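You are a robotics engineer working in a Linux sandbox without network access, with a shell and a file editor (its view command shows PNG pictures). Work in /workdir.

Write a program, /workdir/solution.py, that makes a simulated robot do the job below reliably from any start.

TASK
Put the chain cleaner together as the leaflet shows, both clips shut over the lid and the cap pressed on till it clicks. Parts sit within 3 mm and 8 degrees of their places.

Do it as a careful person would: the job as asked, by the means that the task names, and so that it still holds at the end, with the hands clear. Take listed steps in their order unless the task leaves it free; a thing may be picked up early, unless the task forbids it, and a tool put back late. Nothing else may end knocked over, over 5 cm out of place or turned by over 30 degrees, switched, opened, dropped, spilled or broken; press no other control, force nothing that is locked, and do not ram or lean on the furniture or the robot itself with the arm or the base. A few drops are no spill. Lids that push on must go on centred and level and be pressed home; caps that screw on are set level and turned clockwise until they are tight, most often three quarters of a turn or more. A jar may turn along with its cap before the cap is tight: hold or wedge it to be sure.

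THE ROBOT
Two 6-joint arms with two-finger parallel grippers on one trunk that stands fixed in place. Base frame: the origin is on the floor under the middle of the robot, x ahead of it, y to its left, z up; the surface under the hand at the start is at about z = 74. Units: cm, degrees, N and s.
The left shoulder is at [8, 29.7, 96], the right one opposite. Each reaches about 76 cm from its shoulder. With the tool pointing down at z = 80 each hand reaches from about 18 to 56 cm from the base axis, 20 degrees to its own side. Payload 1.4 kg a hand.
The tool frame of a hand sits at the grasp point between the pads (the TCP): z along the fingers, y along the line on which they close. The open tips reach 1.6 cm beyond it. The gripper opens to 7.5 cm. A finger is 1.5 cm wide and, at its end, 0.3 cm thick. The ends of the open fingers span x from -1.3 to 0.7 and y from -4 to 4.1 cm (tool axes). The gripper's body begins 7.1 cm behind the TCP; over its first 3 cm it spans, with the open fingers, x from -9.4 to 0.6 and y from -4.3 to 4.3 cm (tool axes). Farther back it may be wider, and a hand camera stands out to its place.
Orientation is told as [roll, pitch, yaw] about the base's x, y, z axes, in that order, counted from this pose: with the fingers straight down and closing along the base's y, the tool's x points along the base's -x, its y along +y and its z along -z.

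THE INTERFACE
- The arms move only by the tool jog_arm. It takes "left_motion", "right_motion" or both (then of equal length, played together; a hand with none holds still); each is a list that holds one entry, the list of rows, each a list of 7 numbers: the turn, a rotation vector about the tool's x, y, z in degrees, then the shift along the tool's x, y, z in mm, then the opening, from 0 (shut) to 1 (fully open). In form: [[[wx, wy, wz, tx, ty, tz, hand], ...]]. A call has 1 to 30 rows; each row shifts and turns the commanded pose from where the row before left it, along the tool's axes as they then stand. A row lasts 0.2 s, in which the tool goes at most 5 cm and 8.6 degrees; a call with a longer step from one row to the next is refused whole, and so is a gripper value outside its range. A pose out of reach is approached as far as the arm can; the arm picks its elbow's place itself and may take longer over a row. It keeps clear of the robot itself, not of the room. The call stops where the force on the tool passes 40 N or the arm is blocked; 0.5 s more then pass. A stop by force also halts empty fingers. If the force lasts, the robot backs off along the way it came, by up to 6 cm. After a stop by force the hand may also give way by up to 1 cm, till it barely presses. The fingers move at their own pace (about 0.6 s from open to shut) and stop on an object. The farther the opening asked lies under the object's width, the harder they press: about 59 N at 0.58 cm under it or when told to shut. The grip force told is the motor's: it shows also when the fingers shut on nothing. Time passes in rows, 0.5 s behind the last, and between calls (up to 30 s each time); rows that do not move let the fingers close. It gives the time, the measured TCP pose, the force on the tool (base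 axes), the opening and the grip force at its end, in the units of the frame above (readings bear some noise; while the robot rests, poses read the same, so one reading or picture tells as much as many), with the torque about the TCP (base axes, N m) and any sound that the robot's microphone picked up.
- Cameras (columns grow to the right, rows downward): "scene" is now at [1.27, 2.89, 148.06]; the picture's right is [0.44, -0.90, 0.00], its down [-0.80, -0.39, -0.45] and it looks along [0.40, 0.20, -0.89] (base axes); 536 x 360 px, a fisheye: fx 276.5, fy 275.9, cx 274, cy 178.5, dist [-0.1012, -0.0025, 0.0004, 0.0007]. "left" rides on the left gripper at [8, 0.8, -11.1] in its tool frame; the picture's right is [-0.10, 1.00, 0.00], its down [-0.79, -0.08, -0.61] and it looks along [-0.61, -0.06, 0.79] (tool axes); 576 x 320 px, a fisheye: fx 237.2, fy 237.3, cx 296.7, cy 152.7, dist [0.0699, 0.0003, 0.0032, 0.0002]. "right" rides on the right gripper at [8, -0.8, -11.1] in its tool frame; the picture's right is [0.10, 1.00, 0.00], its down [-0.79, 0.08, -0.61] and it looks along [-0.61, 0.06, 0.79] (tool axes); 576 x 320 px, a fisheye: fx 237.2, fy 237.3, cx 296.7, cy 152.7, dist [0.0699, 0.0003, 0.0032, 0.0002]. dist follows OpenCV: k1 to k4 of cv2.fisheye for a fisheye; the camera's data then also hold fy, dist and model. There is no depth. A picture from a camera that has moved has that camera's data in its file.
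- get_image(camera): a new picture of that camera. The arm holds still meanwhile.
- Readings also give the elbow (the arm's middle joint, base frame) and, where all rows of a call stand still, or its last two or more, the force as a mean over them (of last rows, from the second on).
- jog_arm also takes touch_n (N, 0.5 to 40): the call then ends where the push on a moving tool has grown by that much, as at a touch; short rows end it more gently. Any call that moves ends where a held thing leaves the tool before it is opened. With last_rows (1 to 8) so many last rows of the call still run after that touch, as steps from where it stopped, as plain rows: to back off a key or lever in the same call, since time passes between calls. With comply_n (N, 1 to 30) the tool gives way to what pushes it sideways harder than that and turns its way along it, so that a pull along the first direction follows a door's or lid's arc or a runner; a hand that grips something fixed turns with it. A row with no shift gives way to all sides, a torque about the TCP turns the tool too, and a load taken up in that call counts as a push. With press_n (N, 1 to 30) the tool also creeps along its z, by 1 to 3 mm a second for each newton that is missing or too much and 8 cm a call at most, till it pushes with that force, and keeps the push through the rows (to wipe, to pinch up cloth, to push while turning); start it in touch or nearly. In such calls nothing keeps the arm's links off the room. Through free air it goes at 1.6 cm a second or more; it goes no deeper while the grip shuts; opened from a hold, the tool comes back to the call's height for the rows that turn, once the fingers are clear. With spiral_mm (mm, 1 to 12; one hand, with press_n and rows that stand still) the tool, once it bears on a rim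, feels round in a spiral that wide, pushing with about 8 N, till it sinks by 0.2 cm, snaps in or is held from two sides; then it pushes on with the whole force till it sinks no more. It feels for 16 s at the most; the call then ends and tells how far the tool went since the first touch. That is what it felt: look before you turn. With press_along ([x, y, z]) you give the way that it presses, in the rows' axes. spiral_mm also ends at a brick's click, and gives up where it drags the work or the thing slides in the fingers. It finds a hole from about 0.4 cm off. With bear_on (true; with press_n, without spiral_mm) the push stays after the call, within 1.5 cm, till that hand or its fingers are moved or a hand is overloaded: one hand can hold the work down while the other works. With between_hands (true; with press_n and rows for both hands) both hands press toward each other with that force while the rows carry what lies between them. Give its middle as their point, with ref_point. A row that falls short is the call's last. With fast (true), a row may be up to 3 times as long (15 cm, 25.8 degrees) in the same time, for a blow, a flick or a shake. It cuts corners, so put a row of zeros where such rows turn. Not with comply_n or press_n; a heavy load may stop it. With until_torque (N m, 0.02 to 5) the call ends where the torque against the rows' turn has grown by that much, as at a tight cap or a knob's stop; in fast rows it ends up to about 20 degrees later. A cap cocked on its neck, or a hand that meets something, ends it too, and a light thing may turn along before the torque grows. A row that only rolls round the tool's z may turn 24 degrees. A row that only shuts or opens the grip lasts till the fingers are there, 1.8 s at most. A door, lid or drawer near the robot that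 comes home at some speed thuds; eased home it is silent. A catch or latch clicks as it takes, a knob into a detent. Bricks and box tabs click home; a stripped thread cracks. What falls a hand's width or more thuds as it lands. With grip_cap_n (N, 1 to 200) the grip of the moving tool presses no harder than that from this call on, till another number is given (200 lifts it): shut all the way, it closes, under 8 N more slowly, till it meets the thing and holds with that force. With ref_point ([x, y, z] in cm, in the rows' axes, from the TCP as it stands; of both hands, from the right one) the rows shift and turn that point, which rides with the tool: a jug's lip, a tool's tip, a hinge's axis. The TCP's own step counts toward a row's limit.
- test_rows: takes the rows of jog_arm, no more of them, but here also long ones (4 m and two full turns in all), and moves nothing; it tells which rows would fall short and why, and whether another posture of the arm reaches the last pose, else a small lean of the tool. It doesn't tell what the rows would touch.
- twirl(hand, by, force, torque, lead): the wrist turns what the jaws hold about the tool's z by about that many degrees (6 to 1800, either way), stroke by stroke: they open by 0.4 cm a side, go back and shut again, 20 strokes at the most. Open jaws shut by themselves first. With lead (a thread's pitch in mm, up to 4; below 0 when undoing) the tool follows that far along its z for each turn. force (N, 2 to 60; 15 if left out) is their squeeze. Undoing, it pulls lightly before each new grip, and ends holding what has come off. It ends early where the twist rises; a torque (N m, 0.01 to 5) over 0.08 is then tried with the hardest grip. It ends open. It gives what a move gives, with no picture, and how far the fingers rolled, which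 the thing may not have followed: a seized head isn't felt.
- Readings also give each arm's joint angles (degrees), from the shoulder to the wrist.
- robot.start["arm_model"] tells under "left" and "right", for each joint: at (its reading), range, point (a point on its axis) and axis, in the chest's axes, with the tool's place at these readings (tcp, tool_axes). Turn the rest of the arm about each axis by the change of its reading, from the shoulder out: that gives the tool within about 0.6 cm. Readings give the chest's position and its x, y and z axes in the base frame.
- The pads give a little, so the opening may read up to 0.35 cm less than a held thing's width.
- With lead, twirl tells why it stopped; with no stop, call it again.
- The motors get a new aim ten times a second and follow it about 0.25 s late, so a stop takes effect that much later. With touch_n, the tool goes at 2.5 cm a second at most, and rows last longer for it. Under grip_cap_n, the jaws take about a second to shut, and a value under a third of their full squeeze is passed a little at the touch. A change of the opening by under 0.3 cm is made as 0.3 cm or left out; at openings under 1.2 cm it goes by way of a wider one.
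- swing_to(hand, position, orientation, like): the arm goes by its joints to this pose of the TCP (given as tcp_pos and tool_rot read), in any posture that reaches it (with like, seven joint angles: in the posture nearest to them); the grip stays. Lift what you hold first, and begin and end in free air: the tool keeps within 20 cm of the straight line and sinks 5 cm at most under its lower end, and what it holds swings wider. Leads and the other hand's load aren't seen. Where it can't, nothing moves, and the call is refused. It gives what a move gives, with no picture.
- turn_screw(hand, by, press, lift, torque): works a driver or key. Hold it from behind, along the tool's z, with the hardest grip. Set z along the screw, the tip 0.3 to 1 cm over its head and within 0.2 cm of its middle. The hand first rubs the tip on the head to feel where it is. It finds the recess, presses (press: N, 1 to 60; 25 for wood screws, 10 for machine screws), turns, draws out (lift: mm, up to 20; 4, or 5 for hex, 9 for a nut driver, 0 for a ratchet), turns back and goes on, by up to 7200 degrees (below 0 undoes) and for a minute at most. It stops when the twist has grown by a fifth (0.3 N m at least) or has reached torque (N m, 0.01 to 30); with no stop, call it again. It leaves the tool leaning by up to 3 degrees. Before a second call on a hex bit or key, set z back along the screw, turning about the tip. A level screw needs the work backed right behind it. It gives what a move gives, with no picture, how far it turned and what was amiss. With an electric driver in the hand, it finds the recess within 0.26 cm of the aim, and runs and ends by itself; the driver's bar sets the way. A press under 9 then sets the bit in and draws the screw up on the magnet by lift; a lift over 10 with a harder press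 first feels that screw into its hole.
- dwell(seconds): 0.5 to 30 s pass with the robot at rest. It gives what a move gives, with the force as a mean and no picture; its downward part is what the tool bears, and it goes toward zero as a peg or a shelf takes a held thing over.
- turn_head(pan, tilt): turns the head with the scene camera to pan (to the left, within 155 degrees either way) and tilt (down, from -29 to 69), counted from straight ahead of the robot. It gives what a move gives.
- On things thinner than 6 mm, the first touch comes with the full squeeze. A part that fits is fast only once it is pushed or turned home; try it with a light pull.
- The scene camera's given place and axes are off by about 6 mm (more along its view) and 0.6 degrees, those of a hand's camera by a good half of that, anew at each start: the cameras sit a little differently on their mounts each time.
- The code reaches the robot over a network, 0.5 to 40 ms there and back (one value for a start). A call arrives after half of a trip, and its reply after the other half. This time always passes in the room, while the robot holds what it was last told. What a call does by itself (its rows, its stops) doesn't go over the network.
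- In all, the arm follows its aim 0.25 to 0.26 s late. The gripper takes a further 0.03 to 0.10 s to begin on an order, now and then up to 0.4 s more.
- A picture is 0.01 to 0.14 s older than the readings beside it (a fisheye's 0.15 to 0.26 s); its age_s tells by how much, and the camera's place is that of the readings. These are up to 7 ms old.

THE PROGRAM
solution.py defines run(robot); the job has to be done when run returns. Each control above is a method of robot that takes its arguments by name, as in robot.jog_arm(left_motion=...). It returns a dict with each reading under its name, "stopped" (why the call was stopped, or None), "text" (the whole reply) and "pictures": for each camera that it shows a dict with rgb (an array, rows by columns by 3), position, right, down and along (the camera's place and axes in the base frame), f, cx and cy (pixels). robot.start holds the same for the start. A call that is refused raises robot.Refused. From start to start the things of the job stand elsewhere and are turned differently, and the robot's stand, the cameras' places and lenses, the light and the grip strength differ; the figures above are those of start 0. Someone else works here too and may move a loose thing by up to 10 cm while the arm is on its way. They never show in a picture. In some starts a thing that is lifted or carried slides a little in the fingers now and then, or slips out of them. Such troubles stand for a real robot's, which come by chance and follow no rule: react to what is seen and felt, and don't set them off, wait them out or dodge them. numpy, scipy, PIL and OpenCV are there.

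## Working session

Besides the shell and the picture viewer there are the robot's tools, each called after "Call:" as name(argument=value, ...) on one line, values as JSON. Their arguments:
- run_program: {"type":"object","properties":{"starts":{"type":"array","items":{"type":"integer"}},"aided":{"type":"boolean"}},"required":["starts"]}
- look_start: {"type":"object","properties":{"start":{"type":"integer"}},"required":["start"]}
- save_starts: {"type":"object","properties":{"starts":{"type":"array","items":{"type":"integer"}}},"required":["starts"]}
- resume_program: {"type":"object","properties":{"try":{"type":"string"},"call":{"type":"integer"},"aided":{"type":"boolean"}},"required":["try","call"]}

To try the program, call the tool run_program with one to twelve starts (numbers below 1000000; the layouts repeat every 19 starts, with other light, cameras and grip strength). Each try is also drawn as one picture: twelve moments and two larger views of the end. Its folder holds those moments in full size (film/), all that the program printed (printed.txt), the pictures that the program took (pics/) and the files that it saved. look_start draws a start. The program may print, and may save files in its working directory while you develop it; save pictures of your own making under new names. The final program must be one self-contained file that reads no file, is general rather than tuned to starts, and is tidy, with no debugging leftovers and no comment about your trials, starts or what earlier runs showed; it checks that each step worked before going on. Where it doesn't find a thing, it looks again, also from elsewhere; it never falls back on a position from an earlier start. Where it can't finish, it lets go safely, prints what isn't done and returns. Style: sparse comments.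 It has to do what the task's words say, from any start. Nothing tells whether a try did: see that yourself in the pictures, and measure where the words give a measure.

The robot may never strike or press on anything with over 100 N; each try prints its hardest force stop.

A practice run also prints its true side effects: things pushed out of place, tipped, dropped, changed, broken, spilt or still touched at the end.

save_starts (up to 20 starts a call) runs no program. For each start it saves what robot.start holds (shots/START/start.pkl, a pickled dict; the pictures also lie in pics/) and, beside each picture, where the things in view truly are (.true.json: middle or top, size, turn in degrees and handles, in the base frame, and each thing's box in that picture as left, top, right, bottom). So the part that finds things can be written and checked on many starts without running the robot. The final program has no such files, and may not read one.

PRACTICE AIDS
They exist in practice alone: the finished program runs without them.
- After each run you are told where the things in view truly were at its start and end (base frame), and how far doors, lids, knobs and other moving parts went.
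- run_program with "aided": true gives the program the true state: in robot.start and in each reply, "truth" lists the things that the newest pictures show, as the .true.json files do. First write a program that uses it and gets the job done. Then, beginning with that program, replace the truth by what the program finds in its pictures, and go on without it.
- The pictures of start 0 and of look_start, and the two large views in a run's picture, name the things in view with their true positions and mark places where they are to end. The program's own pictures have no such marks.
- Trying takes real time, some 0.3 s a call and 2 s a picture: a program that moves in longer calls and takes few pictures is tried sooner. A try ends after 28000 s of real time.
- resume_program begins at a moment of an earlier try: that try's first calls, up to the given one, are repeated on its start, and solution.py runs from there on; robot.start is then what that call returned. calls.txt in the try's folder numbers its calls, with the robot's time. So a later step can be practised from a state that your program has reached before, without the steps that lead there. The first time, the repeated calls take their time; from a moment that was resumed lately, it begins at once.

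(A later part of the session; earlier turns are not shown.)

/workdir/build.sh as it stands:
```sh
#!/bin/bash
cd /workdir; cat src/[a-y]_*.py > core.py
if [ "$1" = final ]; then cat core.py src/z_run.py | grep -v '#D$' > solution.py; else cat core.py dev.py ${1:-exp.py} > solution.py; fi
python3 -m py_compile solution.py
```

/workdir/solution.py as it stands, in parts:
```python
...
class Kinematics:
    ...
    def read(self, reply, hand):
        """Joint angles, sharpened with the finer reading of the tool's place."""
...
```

```bash
cd /workdir && sed -n 1960,2420p solution.py
```

```text
            identify(self.picture, name)
        self.finder.map(self.picture)

    def search(self, *wanted):
        """Looks till the wanted things are known: where they were, where the head camera hints, then everywhere."""
        def visit(places):
            looked, glimpses = [], self.finder.glimpses
            while (glimpses or places) and set(wanted) & set(self.unknown()):
                name, point = (glimpses or places).pop(0)
                if name in self.unknown() and all(np.linalg.norm(point - p) > 5 for p in looked):
                    looked.append(point)
                    self.inspect(np.r_[point[:2], TABLE + 1.5])

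        around = [(0, 0, 0)] + [apply(turn(z=a), np.array([7, 0, 0])) for a in self.planner.random.uniform(0, 120) + np.arange(0, 360, 120)]
        visit([(name, self.things[name].last + step) for name in wanted if self.things[name].last is not None for step in around])
        for thorough in (False, True):
            missing = [name for name in wanted if name in self.unknown()]
            if missing:
                visit([hint for hint in self.scan() if hint[0] in missing])
            if missing and thorough:
                spots = self.finder.blind_spots()
                visit([(name, point) for point in spots for name in missing])

    def prepare(self):
        for hand in HANDS:
            self.rig.follow(hand, self.rig.joint_path(hand, [PARK]), OPEN)
            if hand not in self.world.calibrated:
                self.rig.look(hand)
        for name, point in self.scan():
            if name in self.unknown() and name == "tub":
                self.inspect(point)
        self.search(*KINDS)

    def seek(self, *names):
        """Looks for some things, and for whatever else has gone from its place, so that nothing is set on it."""
        lost = [n for n in self.unknown() if n in names or self.things[n].last is not None and not self.things[n].sought]
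        self.search(*lost)
        for name in lost:
            self.things[name].sought += 1

    def need(self, name):
        self.seek(name)
        if name in self.unknown():
            raise Failed(f"the {name} was not found")

    def move(self, name, aside=False):
        """Carries a thing to a better place. Where it is hemmed in, its neighbour is set aside instead."""
        self.park(*HANDS)
        _, pick, goal = self.planner.transfer(name, self.goals(name)[aside:], name != "tub")
        if pick is None:
            if self.things[name].parent is None:
                self.planner.stubborn[name] += 1
                neighbours = self.planner.near(apply(self.world.pose(name), self.world.cloud(name)), 2.5, name)
                if neighbours and not aside and self.planner.stubborn[name] % 2 and not self.things[name].leans():
                    self.move(neighbours[0], aside=True)
                self.lose(name)
            raise Failed(f"the {name} is out of reach")
        self.take(name, pick)
        self.put_down(pick.hand, name, goal)

    def misplaced(self, coming=None):
        """Chooses the site for the work, where the left hand works well and the right one can watch.
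        Gives the things to be moved for it."""
        self.need("tub")
        tub, site = self.world.pose("tub"), self.planner.work_pose()
        patience = np.inf if "handle" in self.done else 6 if self.done else 3
        if self.things["tub"].parent is None and self.planner.site_cost(tub) < self.planner.site_cost(site) + patience:
            self.site = tub
            return [name for name in self.planner.in_the_way(tub) if name != coming and self.planner.stubborn[name] < 2]
        self.site = site
        return self.planner.in_the_way(site) + ["tub"]

    def goals(self, name):
        return [(0, self.site)] * (name == "tub") + self.planner.spots(name, self.site)

    def set_up_tub(self, coming):
        for _ in range(8):
            names = self.misplaced(coming)
            if not names:
                return
            self.move(names[0])
        raise Failed("the tub could not be set up")

    def fetch(self, name):
        for hop in range(4):
            self.need(name)
            picks = self.planner.picks(name, "left", True)
            if picks and picks[0].cost < 2.5 + 2 * hop:
                return self.take(name, picks[0])
            self.move(name)
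        raise Failed(f"the {name} could not be taken")

    def holding(self, name, x, y, z, pitch=0, roll=0, yaw=0):
        """The left hand's pose that has the part so far from its mouth. The lid may lean on its heel."""
        lean = HEEL @ turn(z=yaw) @ turn(y=-pitch) @ turn(x=-roll) @ inv(HEEL)
        return self.mouth(name) @ shift(x, y, z) @ lean @ inv(self.things[name].T @ SEATS[name].tip)

    def watch(self, name):
        """Sets the right hand's camera to see a part's place from the front, out of the left hand's way."""
        seat, planner, width = SEATS[name], self.planner, self.rig.arms["left"].width + 1
        poses = [self.holding(name, *at) for at in ((0, 0, 0), (0, 0, -seat.entry), (0, 0, 3.5), *seat.above)]
        joints = [q for q in (self.rig.solve("left", T) for T in poses) if q is not None] + [self.rig.joints("left")]
        claims, palm = [planner.claim("left", q, width) for q in joints], [(None, MODELS["palm"][0], poses[0], None)]
        length = 1 + seat.ends[0, 0]
        points = apply(self.mouth(name), box(-length, length, -0.3 * length, 0.3 * length, -2, 2))
        front, own = self.world.pose("tub")[:3, :3] @ seat.sight, unit(points.mean(0) - apply(poses[0], np.array(LENS)))
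        for extra in (0, 1.5, 3.5):
            _, q = planner.view("right", points, lambda d: 4 * (d @ own) ** 2 + (1 - d @ front), SLIM,
                                [(centres, radii + extra) for centres, radii in claims], palm, aside=38)
            if q is not None:
                self.travel("right", q, SLIM)
                if self.rig.hindrance("left", joints, width) != "arm":
                    self.unsettle_arm("right")
                    return self.realign("right", name, "tub")
        raise Failed("the right hand finds no place to watch from")

    def check_work(self, name, hands=HANDS):
        """Updates the part and the tub, and makes sure that both are there."""
        work, there = [name, "tub"] + ["lid"] * (name == "cap"), []
        for hand in hands:
            covered = name == "lid" and np.linalg.norm(self.offset(name)[0][:2]) < 2
            there.append(self.check_grip(hand, *work[:1 if covered else None]) if self.held(hand) == name else self.see(hand, *work))
        if all(not seen.get("tub") and not seen.get("lid") for seen in there):
            if not self.finder.identify(self.picture, "tub"):
                self.lose("tub")
            raise Moved("the tub is not where it was")
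        return [seen[name] for seen in there]

    def mouth(self, name):
        seat = SEATS[name]
        return self.world.pose(seat.base) @ shift(z=seat.entry) @ seat.place @ seat.tip

    def offset(self, name):
        """The part's error from its mouth in x, y and yaw, and the height of its higher end."""
        T = inv(self.mouth(name)) @ self.world.pose(name) @ SEATS[name].tip
        return np.r_[T[:2, 3], np.radians(yaw_of(T))], apply(T, SEATS[name].ends)[:, 2].max()

    def approach(self, name):
        above = SEATS[name].above
        for points in (above[:1], above[1:]):
            if points:
                self.check_work(name)
                self.rig.line("left", [self.holding(name, *point) for point in points])

    def start_afresh(self, name):
        """Goes back up, and doubts what the pictures have told so far."""
        way = [(0, 0, 1.5), SEATS[name].above[0]] if name == "lid" else SEATS[name].above[::-1]
        self.rig.line("left", [self.holding(name, *point) for point in way])
        for moved in (name, "tub"):
            self.unsettle(moved)
        for hand in HANDS:
            self.unsettle_arm(hand)
        self.check_work(name, ["left"])
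        self.realign("right", name, "tub")

    def engage(self, name):
        """Feels for the opening with the part. Each miss tells where the opening is not."""
        seat = SEATS[name]
        guesses = self.planner.random.standard_t(4, (3000, 3)) * (0.05, 0.05, 0.001 * seat.ends[0, 0]) + seat.lead
        belief = np.ones(len(guesses))
        for _ in range(3):
            self.approach(name)
            if self.hop(name, guesses, belief):
                return
            self.start_afresh(name)
            belief **= 0.6
        raise Failed(f"the {name} does not go in")

    def hop(self, name, guesses, belief):
        """Sets the part down by the shoulder alone, on one likely place after another. Tells whether it sank in."""
        rig, thing, seat, rim = self.rig, self.things[name], SEATS[name], 0.0

        def swung(height):
            return rig.joints("left") + np.eye(6)[1] * (height - self.offset(name)[1]) / down[2]

        for hop in range(8):
            down = rig.arms["left"].kin.jacobian(rig.joints("left"), self.mouth(name)[:3, 3])[:3, 1]
            aim = seat.lead if belief.min() == 1 else guesses[(seat.chance(guesses[:500, None] - guesses, 0.02) @ belief).argmax()]
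            for _ in range(1 if hop else 2):
                if hop % 2 == 0:
                    self.check_work(name)
                goal = shift(*down * GAP / down[2]) @ self.mouth(name) @ pose(rot((0, 0, aim[2])), (*aim[:2], rim))
                if np.abs(self.miss("left", thing.T @ seat.tip, goal, seat.tolerance, False)[0][3:5]).max() > 3.5:
                    self.approach(name)
                error = self.steer("left", thing.T @ seat.tip, goal, seat.tolerance, arc=True)
                if self.offset(name)[1] > rim + GAP + 0.9:
                    raise Failed(f"something is in the way of the {name}")
            if (error * seat.tolerance)[:2].max() > 0.2:
                return False
            inside = rig.tool_at("left", swung(rim - 0.12))
            deeper = shift(*-0.08 * unit(down[:2]), -seat.dip) @ inside
            rig.follow("left", [swung(rim - 0.12)] * 3 + rig.straight("left", [inside, deeper], 0.15), free=False)
            landed, height = self.offset(name)
            self.unsettle("tub", 0.15)
            if height < rim - seat.sunk:
                self.unsettle("tub")
                self.unsettle(name, 0.5)
                self.check_work(name)
                if self.offset(name)[1] < rim - seat.sunk:
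                    return True
            landed[:2] -= (down @ self.mouth(name)[:3, :2]) / down[2] * min(0, height - rim)
            belief *= 1 - 0.8 * seat.chance(landed - guesses, 0.012)
            rim += 0.5 * np.clip(self.offset(name)[1] - rim, -0.05, 0.15)
            rig.follow("left", [swung(rim + GAP + 0.1)])
        return False

    def hook_lid(self):
        """Hooks the leaning lid over a corner of the tub. While it swings level, it draws the tub along,
        first lengthways and then sideways, and so lines it up."""
        lid = self.things["lid"]

        def hover(*point):
            self.steer("left", lid.T @ HEEL, self.holding("lid", *point) @ lid.T @ HEEL, SEATS["lid"].tolerance, tries=4)

        def draw(points, x, y):
            self.rig.line("left", [self.holding("lid", *point) for point in points], step=0.11, free=False)
            self.things["tub"].T = self.things["tub"].T @ shift(x, y)
            self.unsettle("tub", 0.8)
            self.check_work("lid", ["right"])

        for _ in range(5):
            self.approach("lid")
            for z in (0.2, -0.4):
                self.check_work("lid", ["right"])
                self.rig.line("left", [self.holding("lid", -0.6, 0.2, z, 6, 18, 1.2)], step=0.2, free=False)
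                hover(-0.6, 0.2, z, 6, 18, 1.2)
            draw([(0.2, 0.2, -0.4, 6, 18, 1.2), (0.3, 0.2, -0.4, 2, 18, 1.2), (0.6, 0.2, -0.4, 0, 18, 1.2)], 0.55, 0)
            draw([(0.2, -0.2, -0.4, 0, 18), (0.2, -0.45, -0.4, 0, 7), (0.2, -0.8, -0.42, 0, 2), (0.2, -0.85, -0.45)], 0.15, -0.8)
            if self.offset("lid")[1] > -0.3 and np.abs(self.offset("lid")[0][:2]).max() < 0.3:
                draw([(0, 0, -0.75)], 0, 0)
            self.check_work("lid")
            if self.offset("lid")[1] < -0.17:
                return
            self.start_afresh("lid")
        raise Failed("the lid does not go on")


    def lower(self, name):
        """Leads an engaged part down to its seat. Gives False if it proves to stand on the rim after all."""
        world, seat, before = self.world, SEATS[name], np.inf
        for push in range(8):
            height = self.offset(name)[1]
            tips = (inv(world.pose(seat.base)) @ world.pose("left") @ shift(z=1.6))[2, 3]
            left = np.clip(height + seat.entry, tips - seat.ceiling, tips - seat.floor)
            stalled = before - left < 0.04
            if left < 0.14 or stalled and left < (0.32 if push < 4 else max(0.4, seat.entry / 2)):
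                return True
            if push and left > min(1, 0.7 * seat.entry) and height > -0.45:
                return False
            step = min(left + 0.1 + 0.12 * push, max(1.0, left / 2), tips - seat.floor)
            way = [(0, 0, height - step)]
            if push > 2 and stalled and left > 0.4:  # caught on a ledge
                x, y = -0.07 * unit(self.offset(name)[0][:2])
                way = [(x, y, height + 0.2), (x, y, height - step)]
            self.rig.line("left", [self.holding(name, *point) for point in way], step=0.3, free=False)
            self.unsettle("tub")
            self.unsettle(name, 0.3)
            self.check_work(name)
            before = left
        raise Failed(f"the {name} jams")

    def insert(self, name):
        """Brings the held part into its place and lets it go."""
        seat = SEATS[name]
        self.travel("left", shift(z=2.5) @ self.holding(name, *seat.above[0]))
        self.unsettle(name, 0.3)
        self.unsettle("tub", 0.3)
        self.check_grip("left", name, "tub")
        self.watch(name)
        for _ in range(3):
            if name == "lid":
                self.hook_lid()
            else:
                self.engage(name)
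            if self.lower(name):
                break
            self.start_afresh(name)
        else:
            raise Failed(f"the {name} stays on the rim")
        self.let_go("left", name, 0.45)
        self.world.put(name, seat.base, seat.place, np.zeros(6))
        self.lift("left", 4)

    def sits(self, name, slack=1.0):
        """Looks at a part that was let go, and tells whether it is in its place."""
        seat = SEATS[name]
        self.unsettle("tub", 0.5)
        self.unsettle(name)
        if True not in self.check_work(name):
            self.lose(name)
            raise Failed(f"the {name} is not in its place")
        T, axis = inv(seat.place) @ self.things[name].T, 1 if self.things[name].kind in (*REST, "handle") else 2
        errors = np.maximum(apply(T @ seat.tip - seat.tip, seat.ends), (-np.inf, -np.inf, -0.1))
        distance, angle = np.linalg.norm(errors, axis=1).max(), np.degrees(np.arccos(min(1, T[axis, axis])))
        return distance < slack * seat.limits[0] and angle < seat.limits[1]

    def second_look(self, name):
        point, depth, _, yaws, _ = GRIPS[KINDS[name]][0]
        self.need("tub")
        self.travel("left", shift(z=5) @ self.world.pose("tub") @ SEATS[name].place @ grasp(point, depth, yaws[0], 0), OPEN)
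        return self.sits(name)

    def press(self, name, forces, aside=0.0):
        """Presses on a fitted part with the shut fingers, harder and harder till it clicks."""
        rig, world, tips, yaw = self.rig, self.world, shift(z=1.6), GRIPS[KINDS[name]][0][3][0]

        def goal(up):
            point = apply(world.pose(name), np.array(SEATS[name].top) + (0, aside, 0))
            return shift(*point + (0, 0, up)) @ turn(z=yaw_of(world.pose("tub")) + yaw) @ pose(DOWN)

        self.travel("left", goal(3) @ inv(tips), 0)
        rig.line("left", [goal(0.7) @ inv(tips)])
        self.check_work(name)
        self.steer("left", tips, goal(0.4), spread(0.12, 0.12, 0.2, 2, 2, 5), arc=True)
        rig.line("left", [goal(-0.1) @ inv(tips)], free=False)
        for force in forces:
            rig.bear_down("left", force, tips[:3, 3])
            if self.clicked():
                break
        rig.bear_down("left", 0, tips[:3, 3])
        self.lift("left", 3)

    def clicked(self):
        return "snap" in self.rig.heard or "click" in self.rig.heard

    def fit(self, name):
        if self.things[name].parent == "tub" and self.second_look(name):
            return
        if self.held("left") != name:
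            self.set_up_tub(name)
            self.fetch(name)
        self.rig.heard = ""
        self.insert(name)
        placed = self.sits(name)
        if name == "cap":
            if placed:
                self.press(name, (8, 14, 20, 26, 31))
                placed = self.clicked()
        elif (name == "lid" or not placed) and np.linalg.norm((self.things[name].T - SEATS[name].place)[:2, 3]) < 0.5:
            self.press(name, (20,) if name == "lid" else (6,))
            placed = self.sits(name, 1.45 if KINDS[name] in REST else 1)  # a seated wheel is half hidden
        if not placed:
            raise Failed(f"the {name} does not sit right")

    def shut_clip(self, side):
        """Swings a clip up with one finger of the leaning hand, then squeezes it home."""
        rig, world, finger = self.rig, self.world, shift(0, side * OPEN / 2, 1.1)
        width = 3.3 + (3.3 if world.clips[-side] < 5 else 2.48)

        def lip(angle, lean, out=0.0, back=0.0):
            point, slant = apply(clip_pose(side, angle), np.array([0, 0.6, 2.26])), turn(x=-side * lean) @ turn(y=-pitch * lean)
            return world.pose("tub") @ shift(1.3, *point[1:]) @ slant @ pose(DOWN) @ shift(0, side * out, -back)

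        self.need("tub")
        self.park("right")
        if world.clips[side] < 80:
            rig.heard = ""
            self.press("lid", (22,), 1.3 * side)
        rooms = {}
        for pitch in (0, 0.2, 0.4, 0.6):  # tilting the hand as well draws the wrist away from what stands behind
            joints = [rig.solve("left", lip(*at) @ inv(finger), 5) for at in ((80, 48, 0.5), (80, 48, 0.7, 4), *CLIP_STROKE)]
            room = 0 if joints[0] is None else self.planner.room(*self.planner.balls("left", joints[0], OPEN), [])
            rooms[pitch] = min(0.5, room) - pitch - 10 * sum(q is None for q in joints)
        pitch = max(rooms, key=rooms.get)
        self.travel("left", lip(80, 48, 0.7, 4) @ inv(finger), OPEN)
        for back in (1.5, 0):
            self.check_work("lid", ["left"])
            rig.line("left", [lip(80, 48, 0.5, back) @ inv(finger)])
        self.check_work("lid", ["left"])
        self.steer("left", finger, lip(80, 48, 0.3), spread(0.25, 0.2, 0.2, 3, 3, 3), tries=4)
        rig.line("left", [lip(*at) @ inv(finger) for at in CLIP_STROKE], step=0.4, free=False)
        world.set_clips({side: 14})
        self.unsettle("tub", 0.5)
        self.see("left", "tub", "lid")
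        rig.line("left", [world.pose("tub") @ grasp((1.1, side * (3.3 - width / 2), 5.45), 0.5, 0, 0)], free=False)
        rig.heard = ""
        for force in (15, 25, 36, 48):
            rig.grip("left", 0, force)
            reached = rig.arms["left"].width
            if self.clicked() or reached < width:
                break
        rig.grip("left", OPEN)
        self.lift("left", 4)
        self.unsettle("tub")
        if not self.clicked() and abs(reached - width + 0.1) > 0.15:
            raise Failed("a clip does not shut")
        world.set_clips({side: 0})
        self.check_work("lid", ["left"])

    def recover(self, keep=None, stuck=False):
        """Frees the hands and puts down what they hold, except for a part to be kept for another try."""
        for hand in HANDS:
            self.rig.reset_command(hand)
        self.separate()
        for hand in HANDS:
            name = self.held(hand)
            if name and self.rig.arms[hand].width < 0.6:
                self.lose(name)
            if self.world.pose(hand)[2, 3] < TABLE + 11:
                if not self.held(hand) and self.rig.arms[hand].opening == 0:
                    self.rig.grip(hand, self.rig.arms[hand].width + 1)
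                self.lift(hand, 4)
        for hand in sorted(HANDS, key=lambda h: -self.world.pose(h)[2, 3]) if stuck else ():
            self.doubt_arm(hand, 0.7)
            with suppress(Failed):
                self.park(hand)
        for hand in filter(self.held, HANDS):
            name = self.held(hand)
            self.seek()
            if "tub" in self.unknown() or self.misplaced() or (hand, name) != ("left", keep):
                self.put_down(hand, name, self.planner.set_down(name, self.goals(name)))

    def attempt(self, step, *arguments, tries=9):
        keep, reasons = None, []
        for n in range(tries):
            try:
                if n:
                    self.recover(keep, stuck=reasons[-1] in reasons[:-1])
                return step(*arguments)
            except Failed as reason:
                reasons.append(str(reason))
                keep = arguments[0] if isinstance(reason, Moved) and step == self.fit else None
                if n == tries - 1:
                    raise

    def withdraw(self):
        self.recover()
        self.park(*HANDS)

    def assemble(self):
        """Does the steps in the leaflet's order. Gives those that are not done, and why."""
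        steps = {name: (self.fit, name) for name in SEATS if name != "cap"}
        steps.update({"back clip": (self.shut_clip, 1), "front clip": (self.shut_clip, -1), "cap": (self.fit, "cap")})
        try:
            self.attempt(self.prepare, tries=3)
            for name, step in steps.items():
                self.attempt(*step)
                self.done.append(name)
        except Failed as reason:
            return [name for name in steps if name not in self.done], reason
        return [], None


def run(robot):
    job = Job(robot)
    left_over, reason = job.assemble()
    try:
        job.attempt(job.withdraw, tries=3)
    except Failed as problem:
        print(f"The hands could not be cleared: {problem}.")
    if left_over:
        print(f"Not done: {', '.join(left_over)} ({reason}).")
```

```bash
cd /workdir && grep -n -B3 -A12 'the lid does not go on' src/m_job.py; python3 -m pyflakes solution.py 2>&1 | head; python3 - <<'E'
import ast,re,collections
s=open('/workdir/solution.py').read()
t=ast.parse(s)
names=collections.Counter(re.findall(r'[A-Za-z_][A-Za-z_0-9]*',s))
defs=[n.name for n in ast.walk(t) if isinstance(n,(ast.FunctionDef,ast.ClassDef))]
print('unused defs',[d for d in defs if names[d]<2])
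tops=[x.id for n in t.body if isinstance(n,ast.Assign) for tt in n.targets for x in ast.walk(tt) if isinstance(x,ast.Name)]
print('unused tops',[d for d in tops if names[d]<2])
# unused locals / args
for f in ast.walk(t):
    if isinstance(f,ast.FunctionDef):
        st={x.id for x in ast.walk(f) if isinstance(x,ast.Name) and isinstance(x.ctx,ast.Store)}|{a.arg for a in f.args.args}
        ld={x.id for x in ast.walk(f) if isinstance(x,ast.Name) and isinstance(x.ctx,ast.Load)}
        u=st-ld-{'_','self'}
        if u: print(f.name,u)
attrs=collections.Counter((x.attr,type(x.ctx).__name__) for x in ast.walk(t) if isinstance(x,ast.Attribute))
print('unused attrs',[a for (a,c) in attrs if c=='Store' and (a,'Load') not in attrs])
print(max(len(l) for l in s.split('\n')), s.count('say('), s.count('#D'), s.count('truth'), s.count('open('))
E
grep -n '^$' solution.py | awk -F: 'NR>1 && $1==p+1 {print $1} {p=$1}' | while read n; do sed -n "$((n+1))p" solution.py | grep -n '^ ' ; done
```

```text
327-            if self.offset("lid")[1] < -0.17:
328-                return
329-            self.start_afresh("lid")
330:        raise Failed("the lid does not go on")
331-
332-    def tell(self, label):  #D
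333-        T = inv(self.mouth("lid")) @ self.world.pose("lid")  #D
334-        say("    " + label, self.steered, "heel", 10 * ((T @ HEEL)[:3, 3] - HEEL[:3, 3]), "rot", np.degrees(rotvec(T[:3, :3])), "high", round(10 * self.offset("lid")[1], 1), self.rig.reply["left_ft_force"])  #D
335-
336-    def lower(self, name):
337-        """Leads an engaged part down to its seat. Gives False if it proves to stand on the rim after all."""
338-        world, seat, before = self.world, SEATS[name], np.inf
339-        for push in range(8):
340-            height = self.offset(name)[1]
341-            tips = (inv(world.pose(seat.base)) @ world.pose("left") @ shift(z=1.6))[2, 3]
342-            left = np.clip(height + seat.entry, tips - seat.ceiling, tips - seat.floor)
python3.13: No module named pyflakes
unused defs ['run']
unused tops []
steer {'n'}
unused attrs []
143 0 0 0 0
1:    def lower(self, name):
```

```bash
cd /workdir && sed -i '331s/^$/#D/' src/m_job.py && grep -n -A22 'def steer' src/k_hands.py
```

```text
181:    def steer(self, hand, local, goal, tolerance, arc=False, tries=8):
182-        """Joints stop with some scatter, so few are moved at a time, again and again till the error is small."""
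183-        for n in range(tries):
184-            error, J = self.miss(hand, local, goal, tolerance, arc)
185-            self.steered = n  #D
186-            if np.abs(error).max() < 1:
187-                break
188-            best = (-np.inf, None)
189-            for joints in SUBSETS:
190-                A, step = J[:, joints], np.zeros(6)
191-                step[joints] = np.linalg.solve(A.T @ A + 0.05 * np.eye(len(joints)), A.T @ error)
192-                rest, scatter = np.abs(error - J @ step), np.sqrt((A * A).sum(1) * 0.16 ** 2 + 0.02)
193-                chance = np.log(special.ndtr((1 - rest) / scatter) - special.ndtr((-1 - rest) / scatter) + 1e-12).sum()
194-                best = max(best, (chance - 0.1 * rest @ rest, step), key=lambda t: t[0])
195-            self.rig.follow(hand, [self.rig.joints(hand) + best[1] / max(1, np.abs(best[1]).max() / 2.5)], least=0.02)
196-        return np.abs(self.miss(hand, local, goal, tolerance, arc)[0])
197-
198-    def confirm(self, hand, name, anew=False):
199-        """Makes sure that a loose thing still lies where it was."""
200-        before = self.world.pose(name)
201-        near = [n for n, t in self.things.items() if n != name and t.T is not None and t.parent is None
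202-                and np.linalg.norm(t.T[:2, 3] - before[:2, 3]) < (24 if n == "tub" else 12) and self.in_view(hand, n) > 0.5]
203-        for n in near + [name]:
```

```bash
cd /workdir && sed -i '183s/for n in/for _ in/; 185s/self.steered = n/self.steered = _/' src/k_hands.py && ./build.sh && ./build.sh final && grep -n -A3 'the lid does not go on' solution.py && grep -c 'say(\|#D\|truth' solution.py; cp solution.py final_057.py
```

```text
2194:        raise Failed("the lid does not go on")
2195-
2196-    def lower(self, name):
2197-        """Leads an engaged part down to its seat. Gives False if it proves to stand on the rim after all."""
0
```

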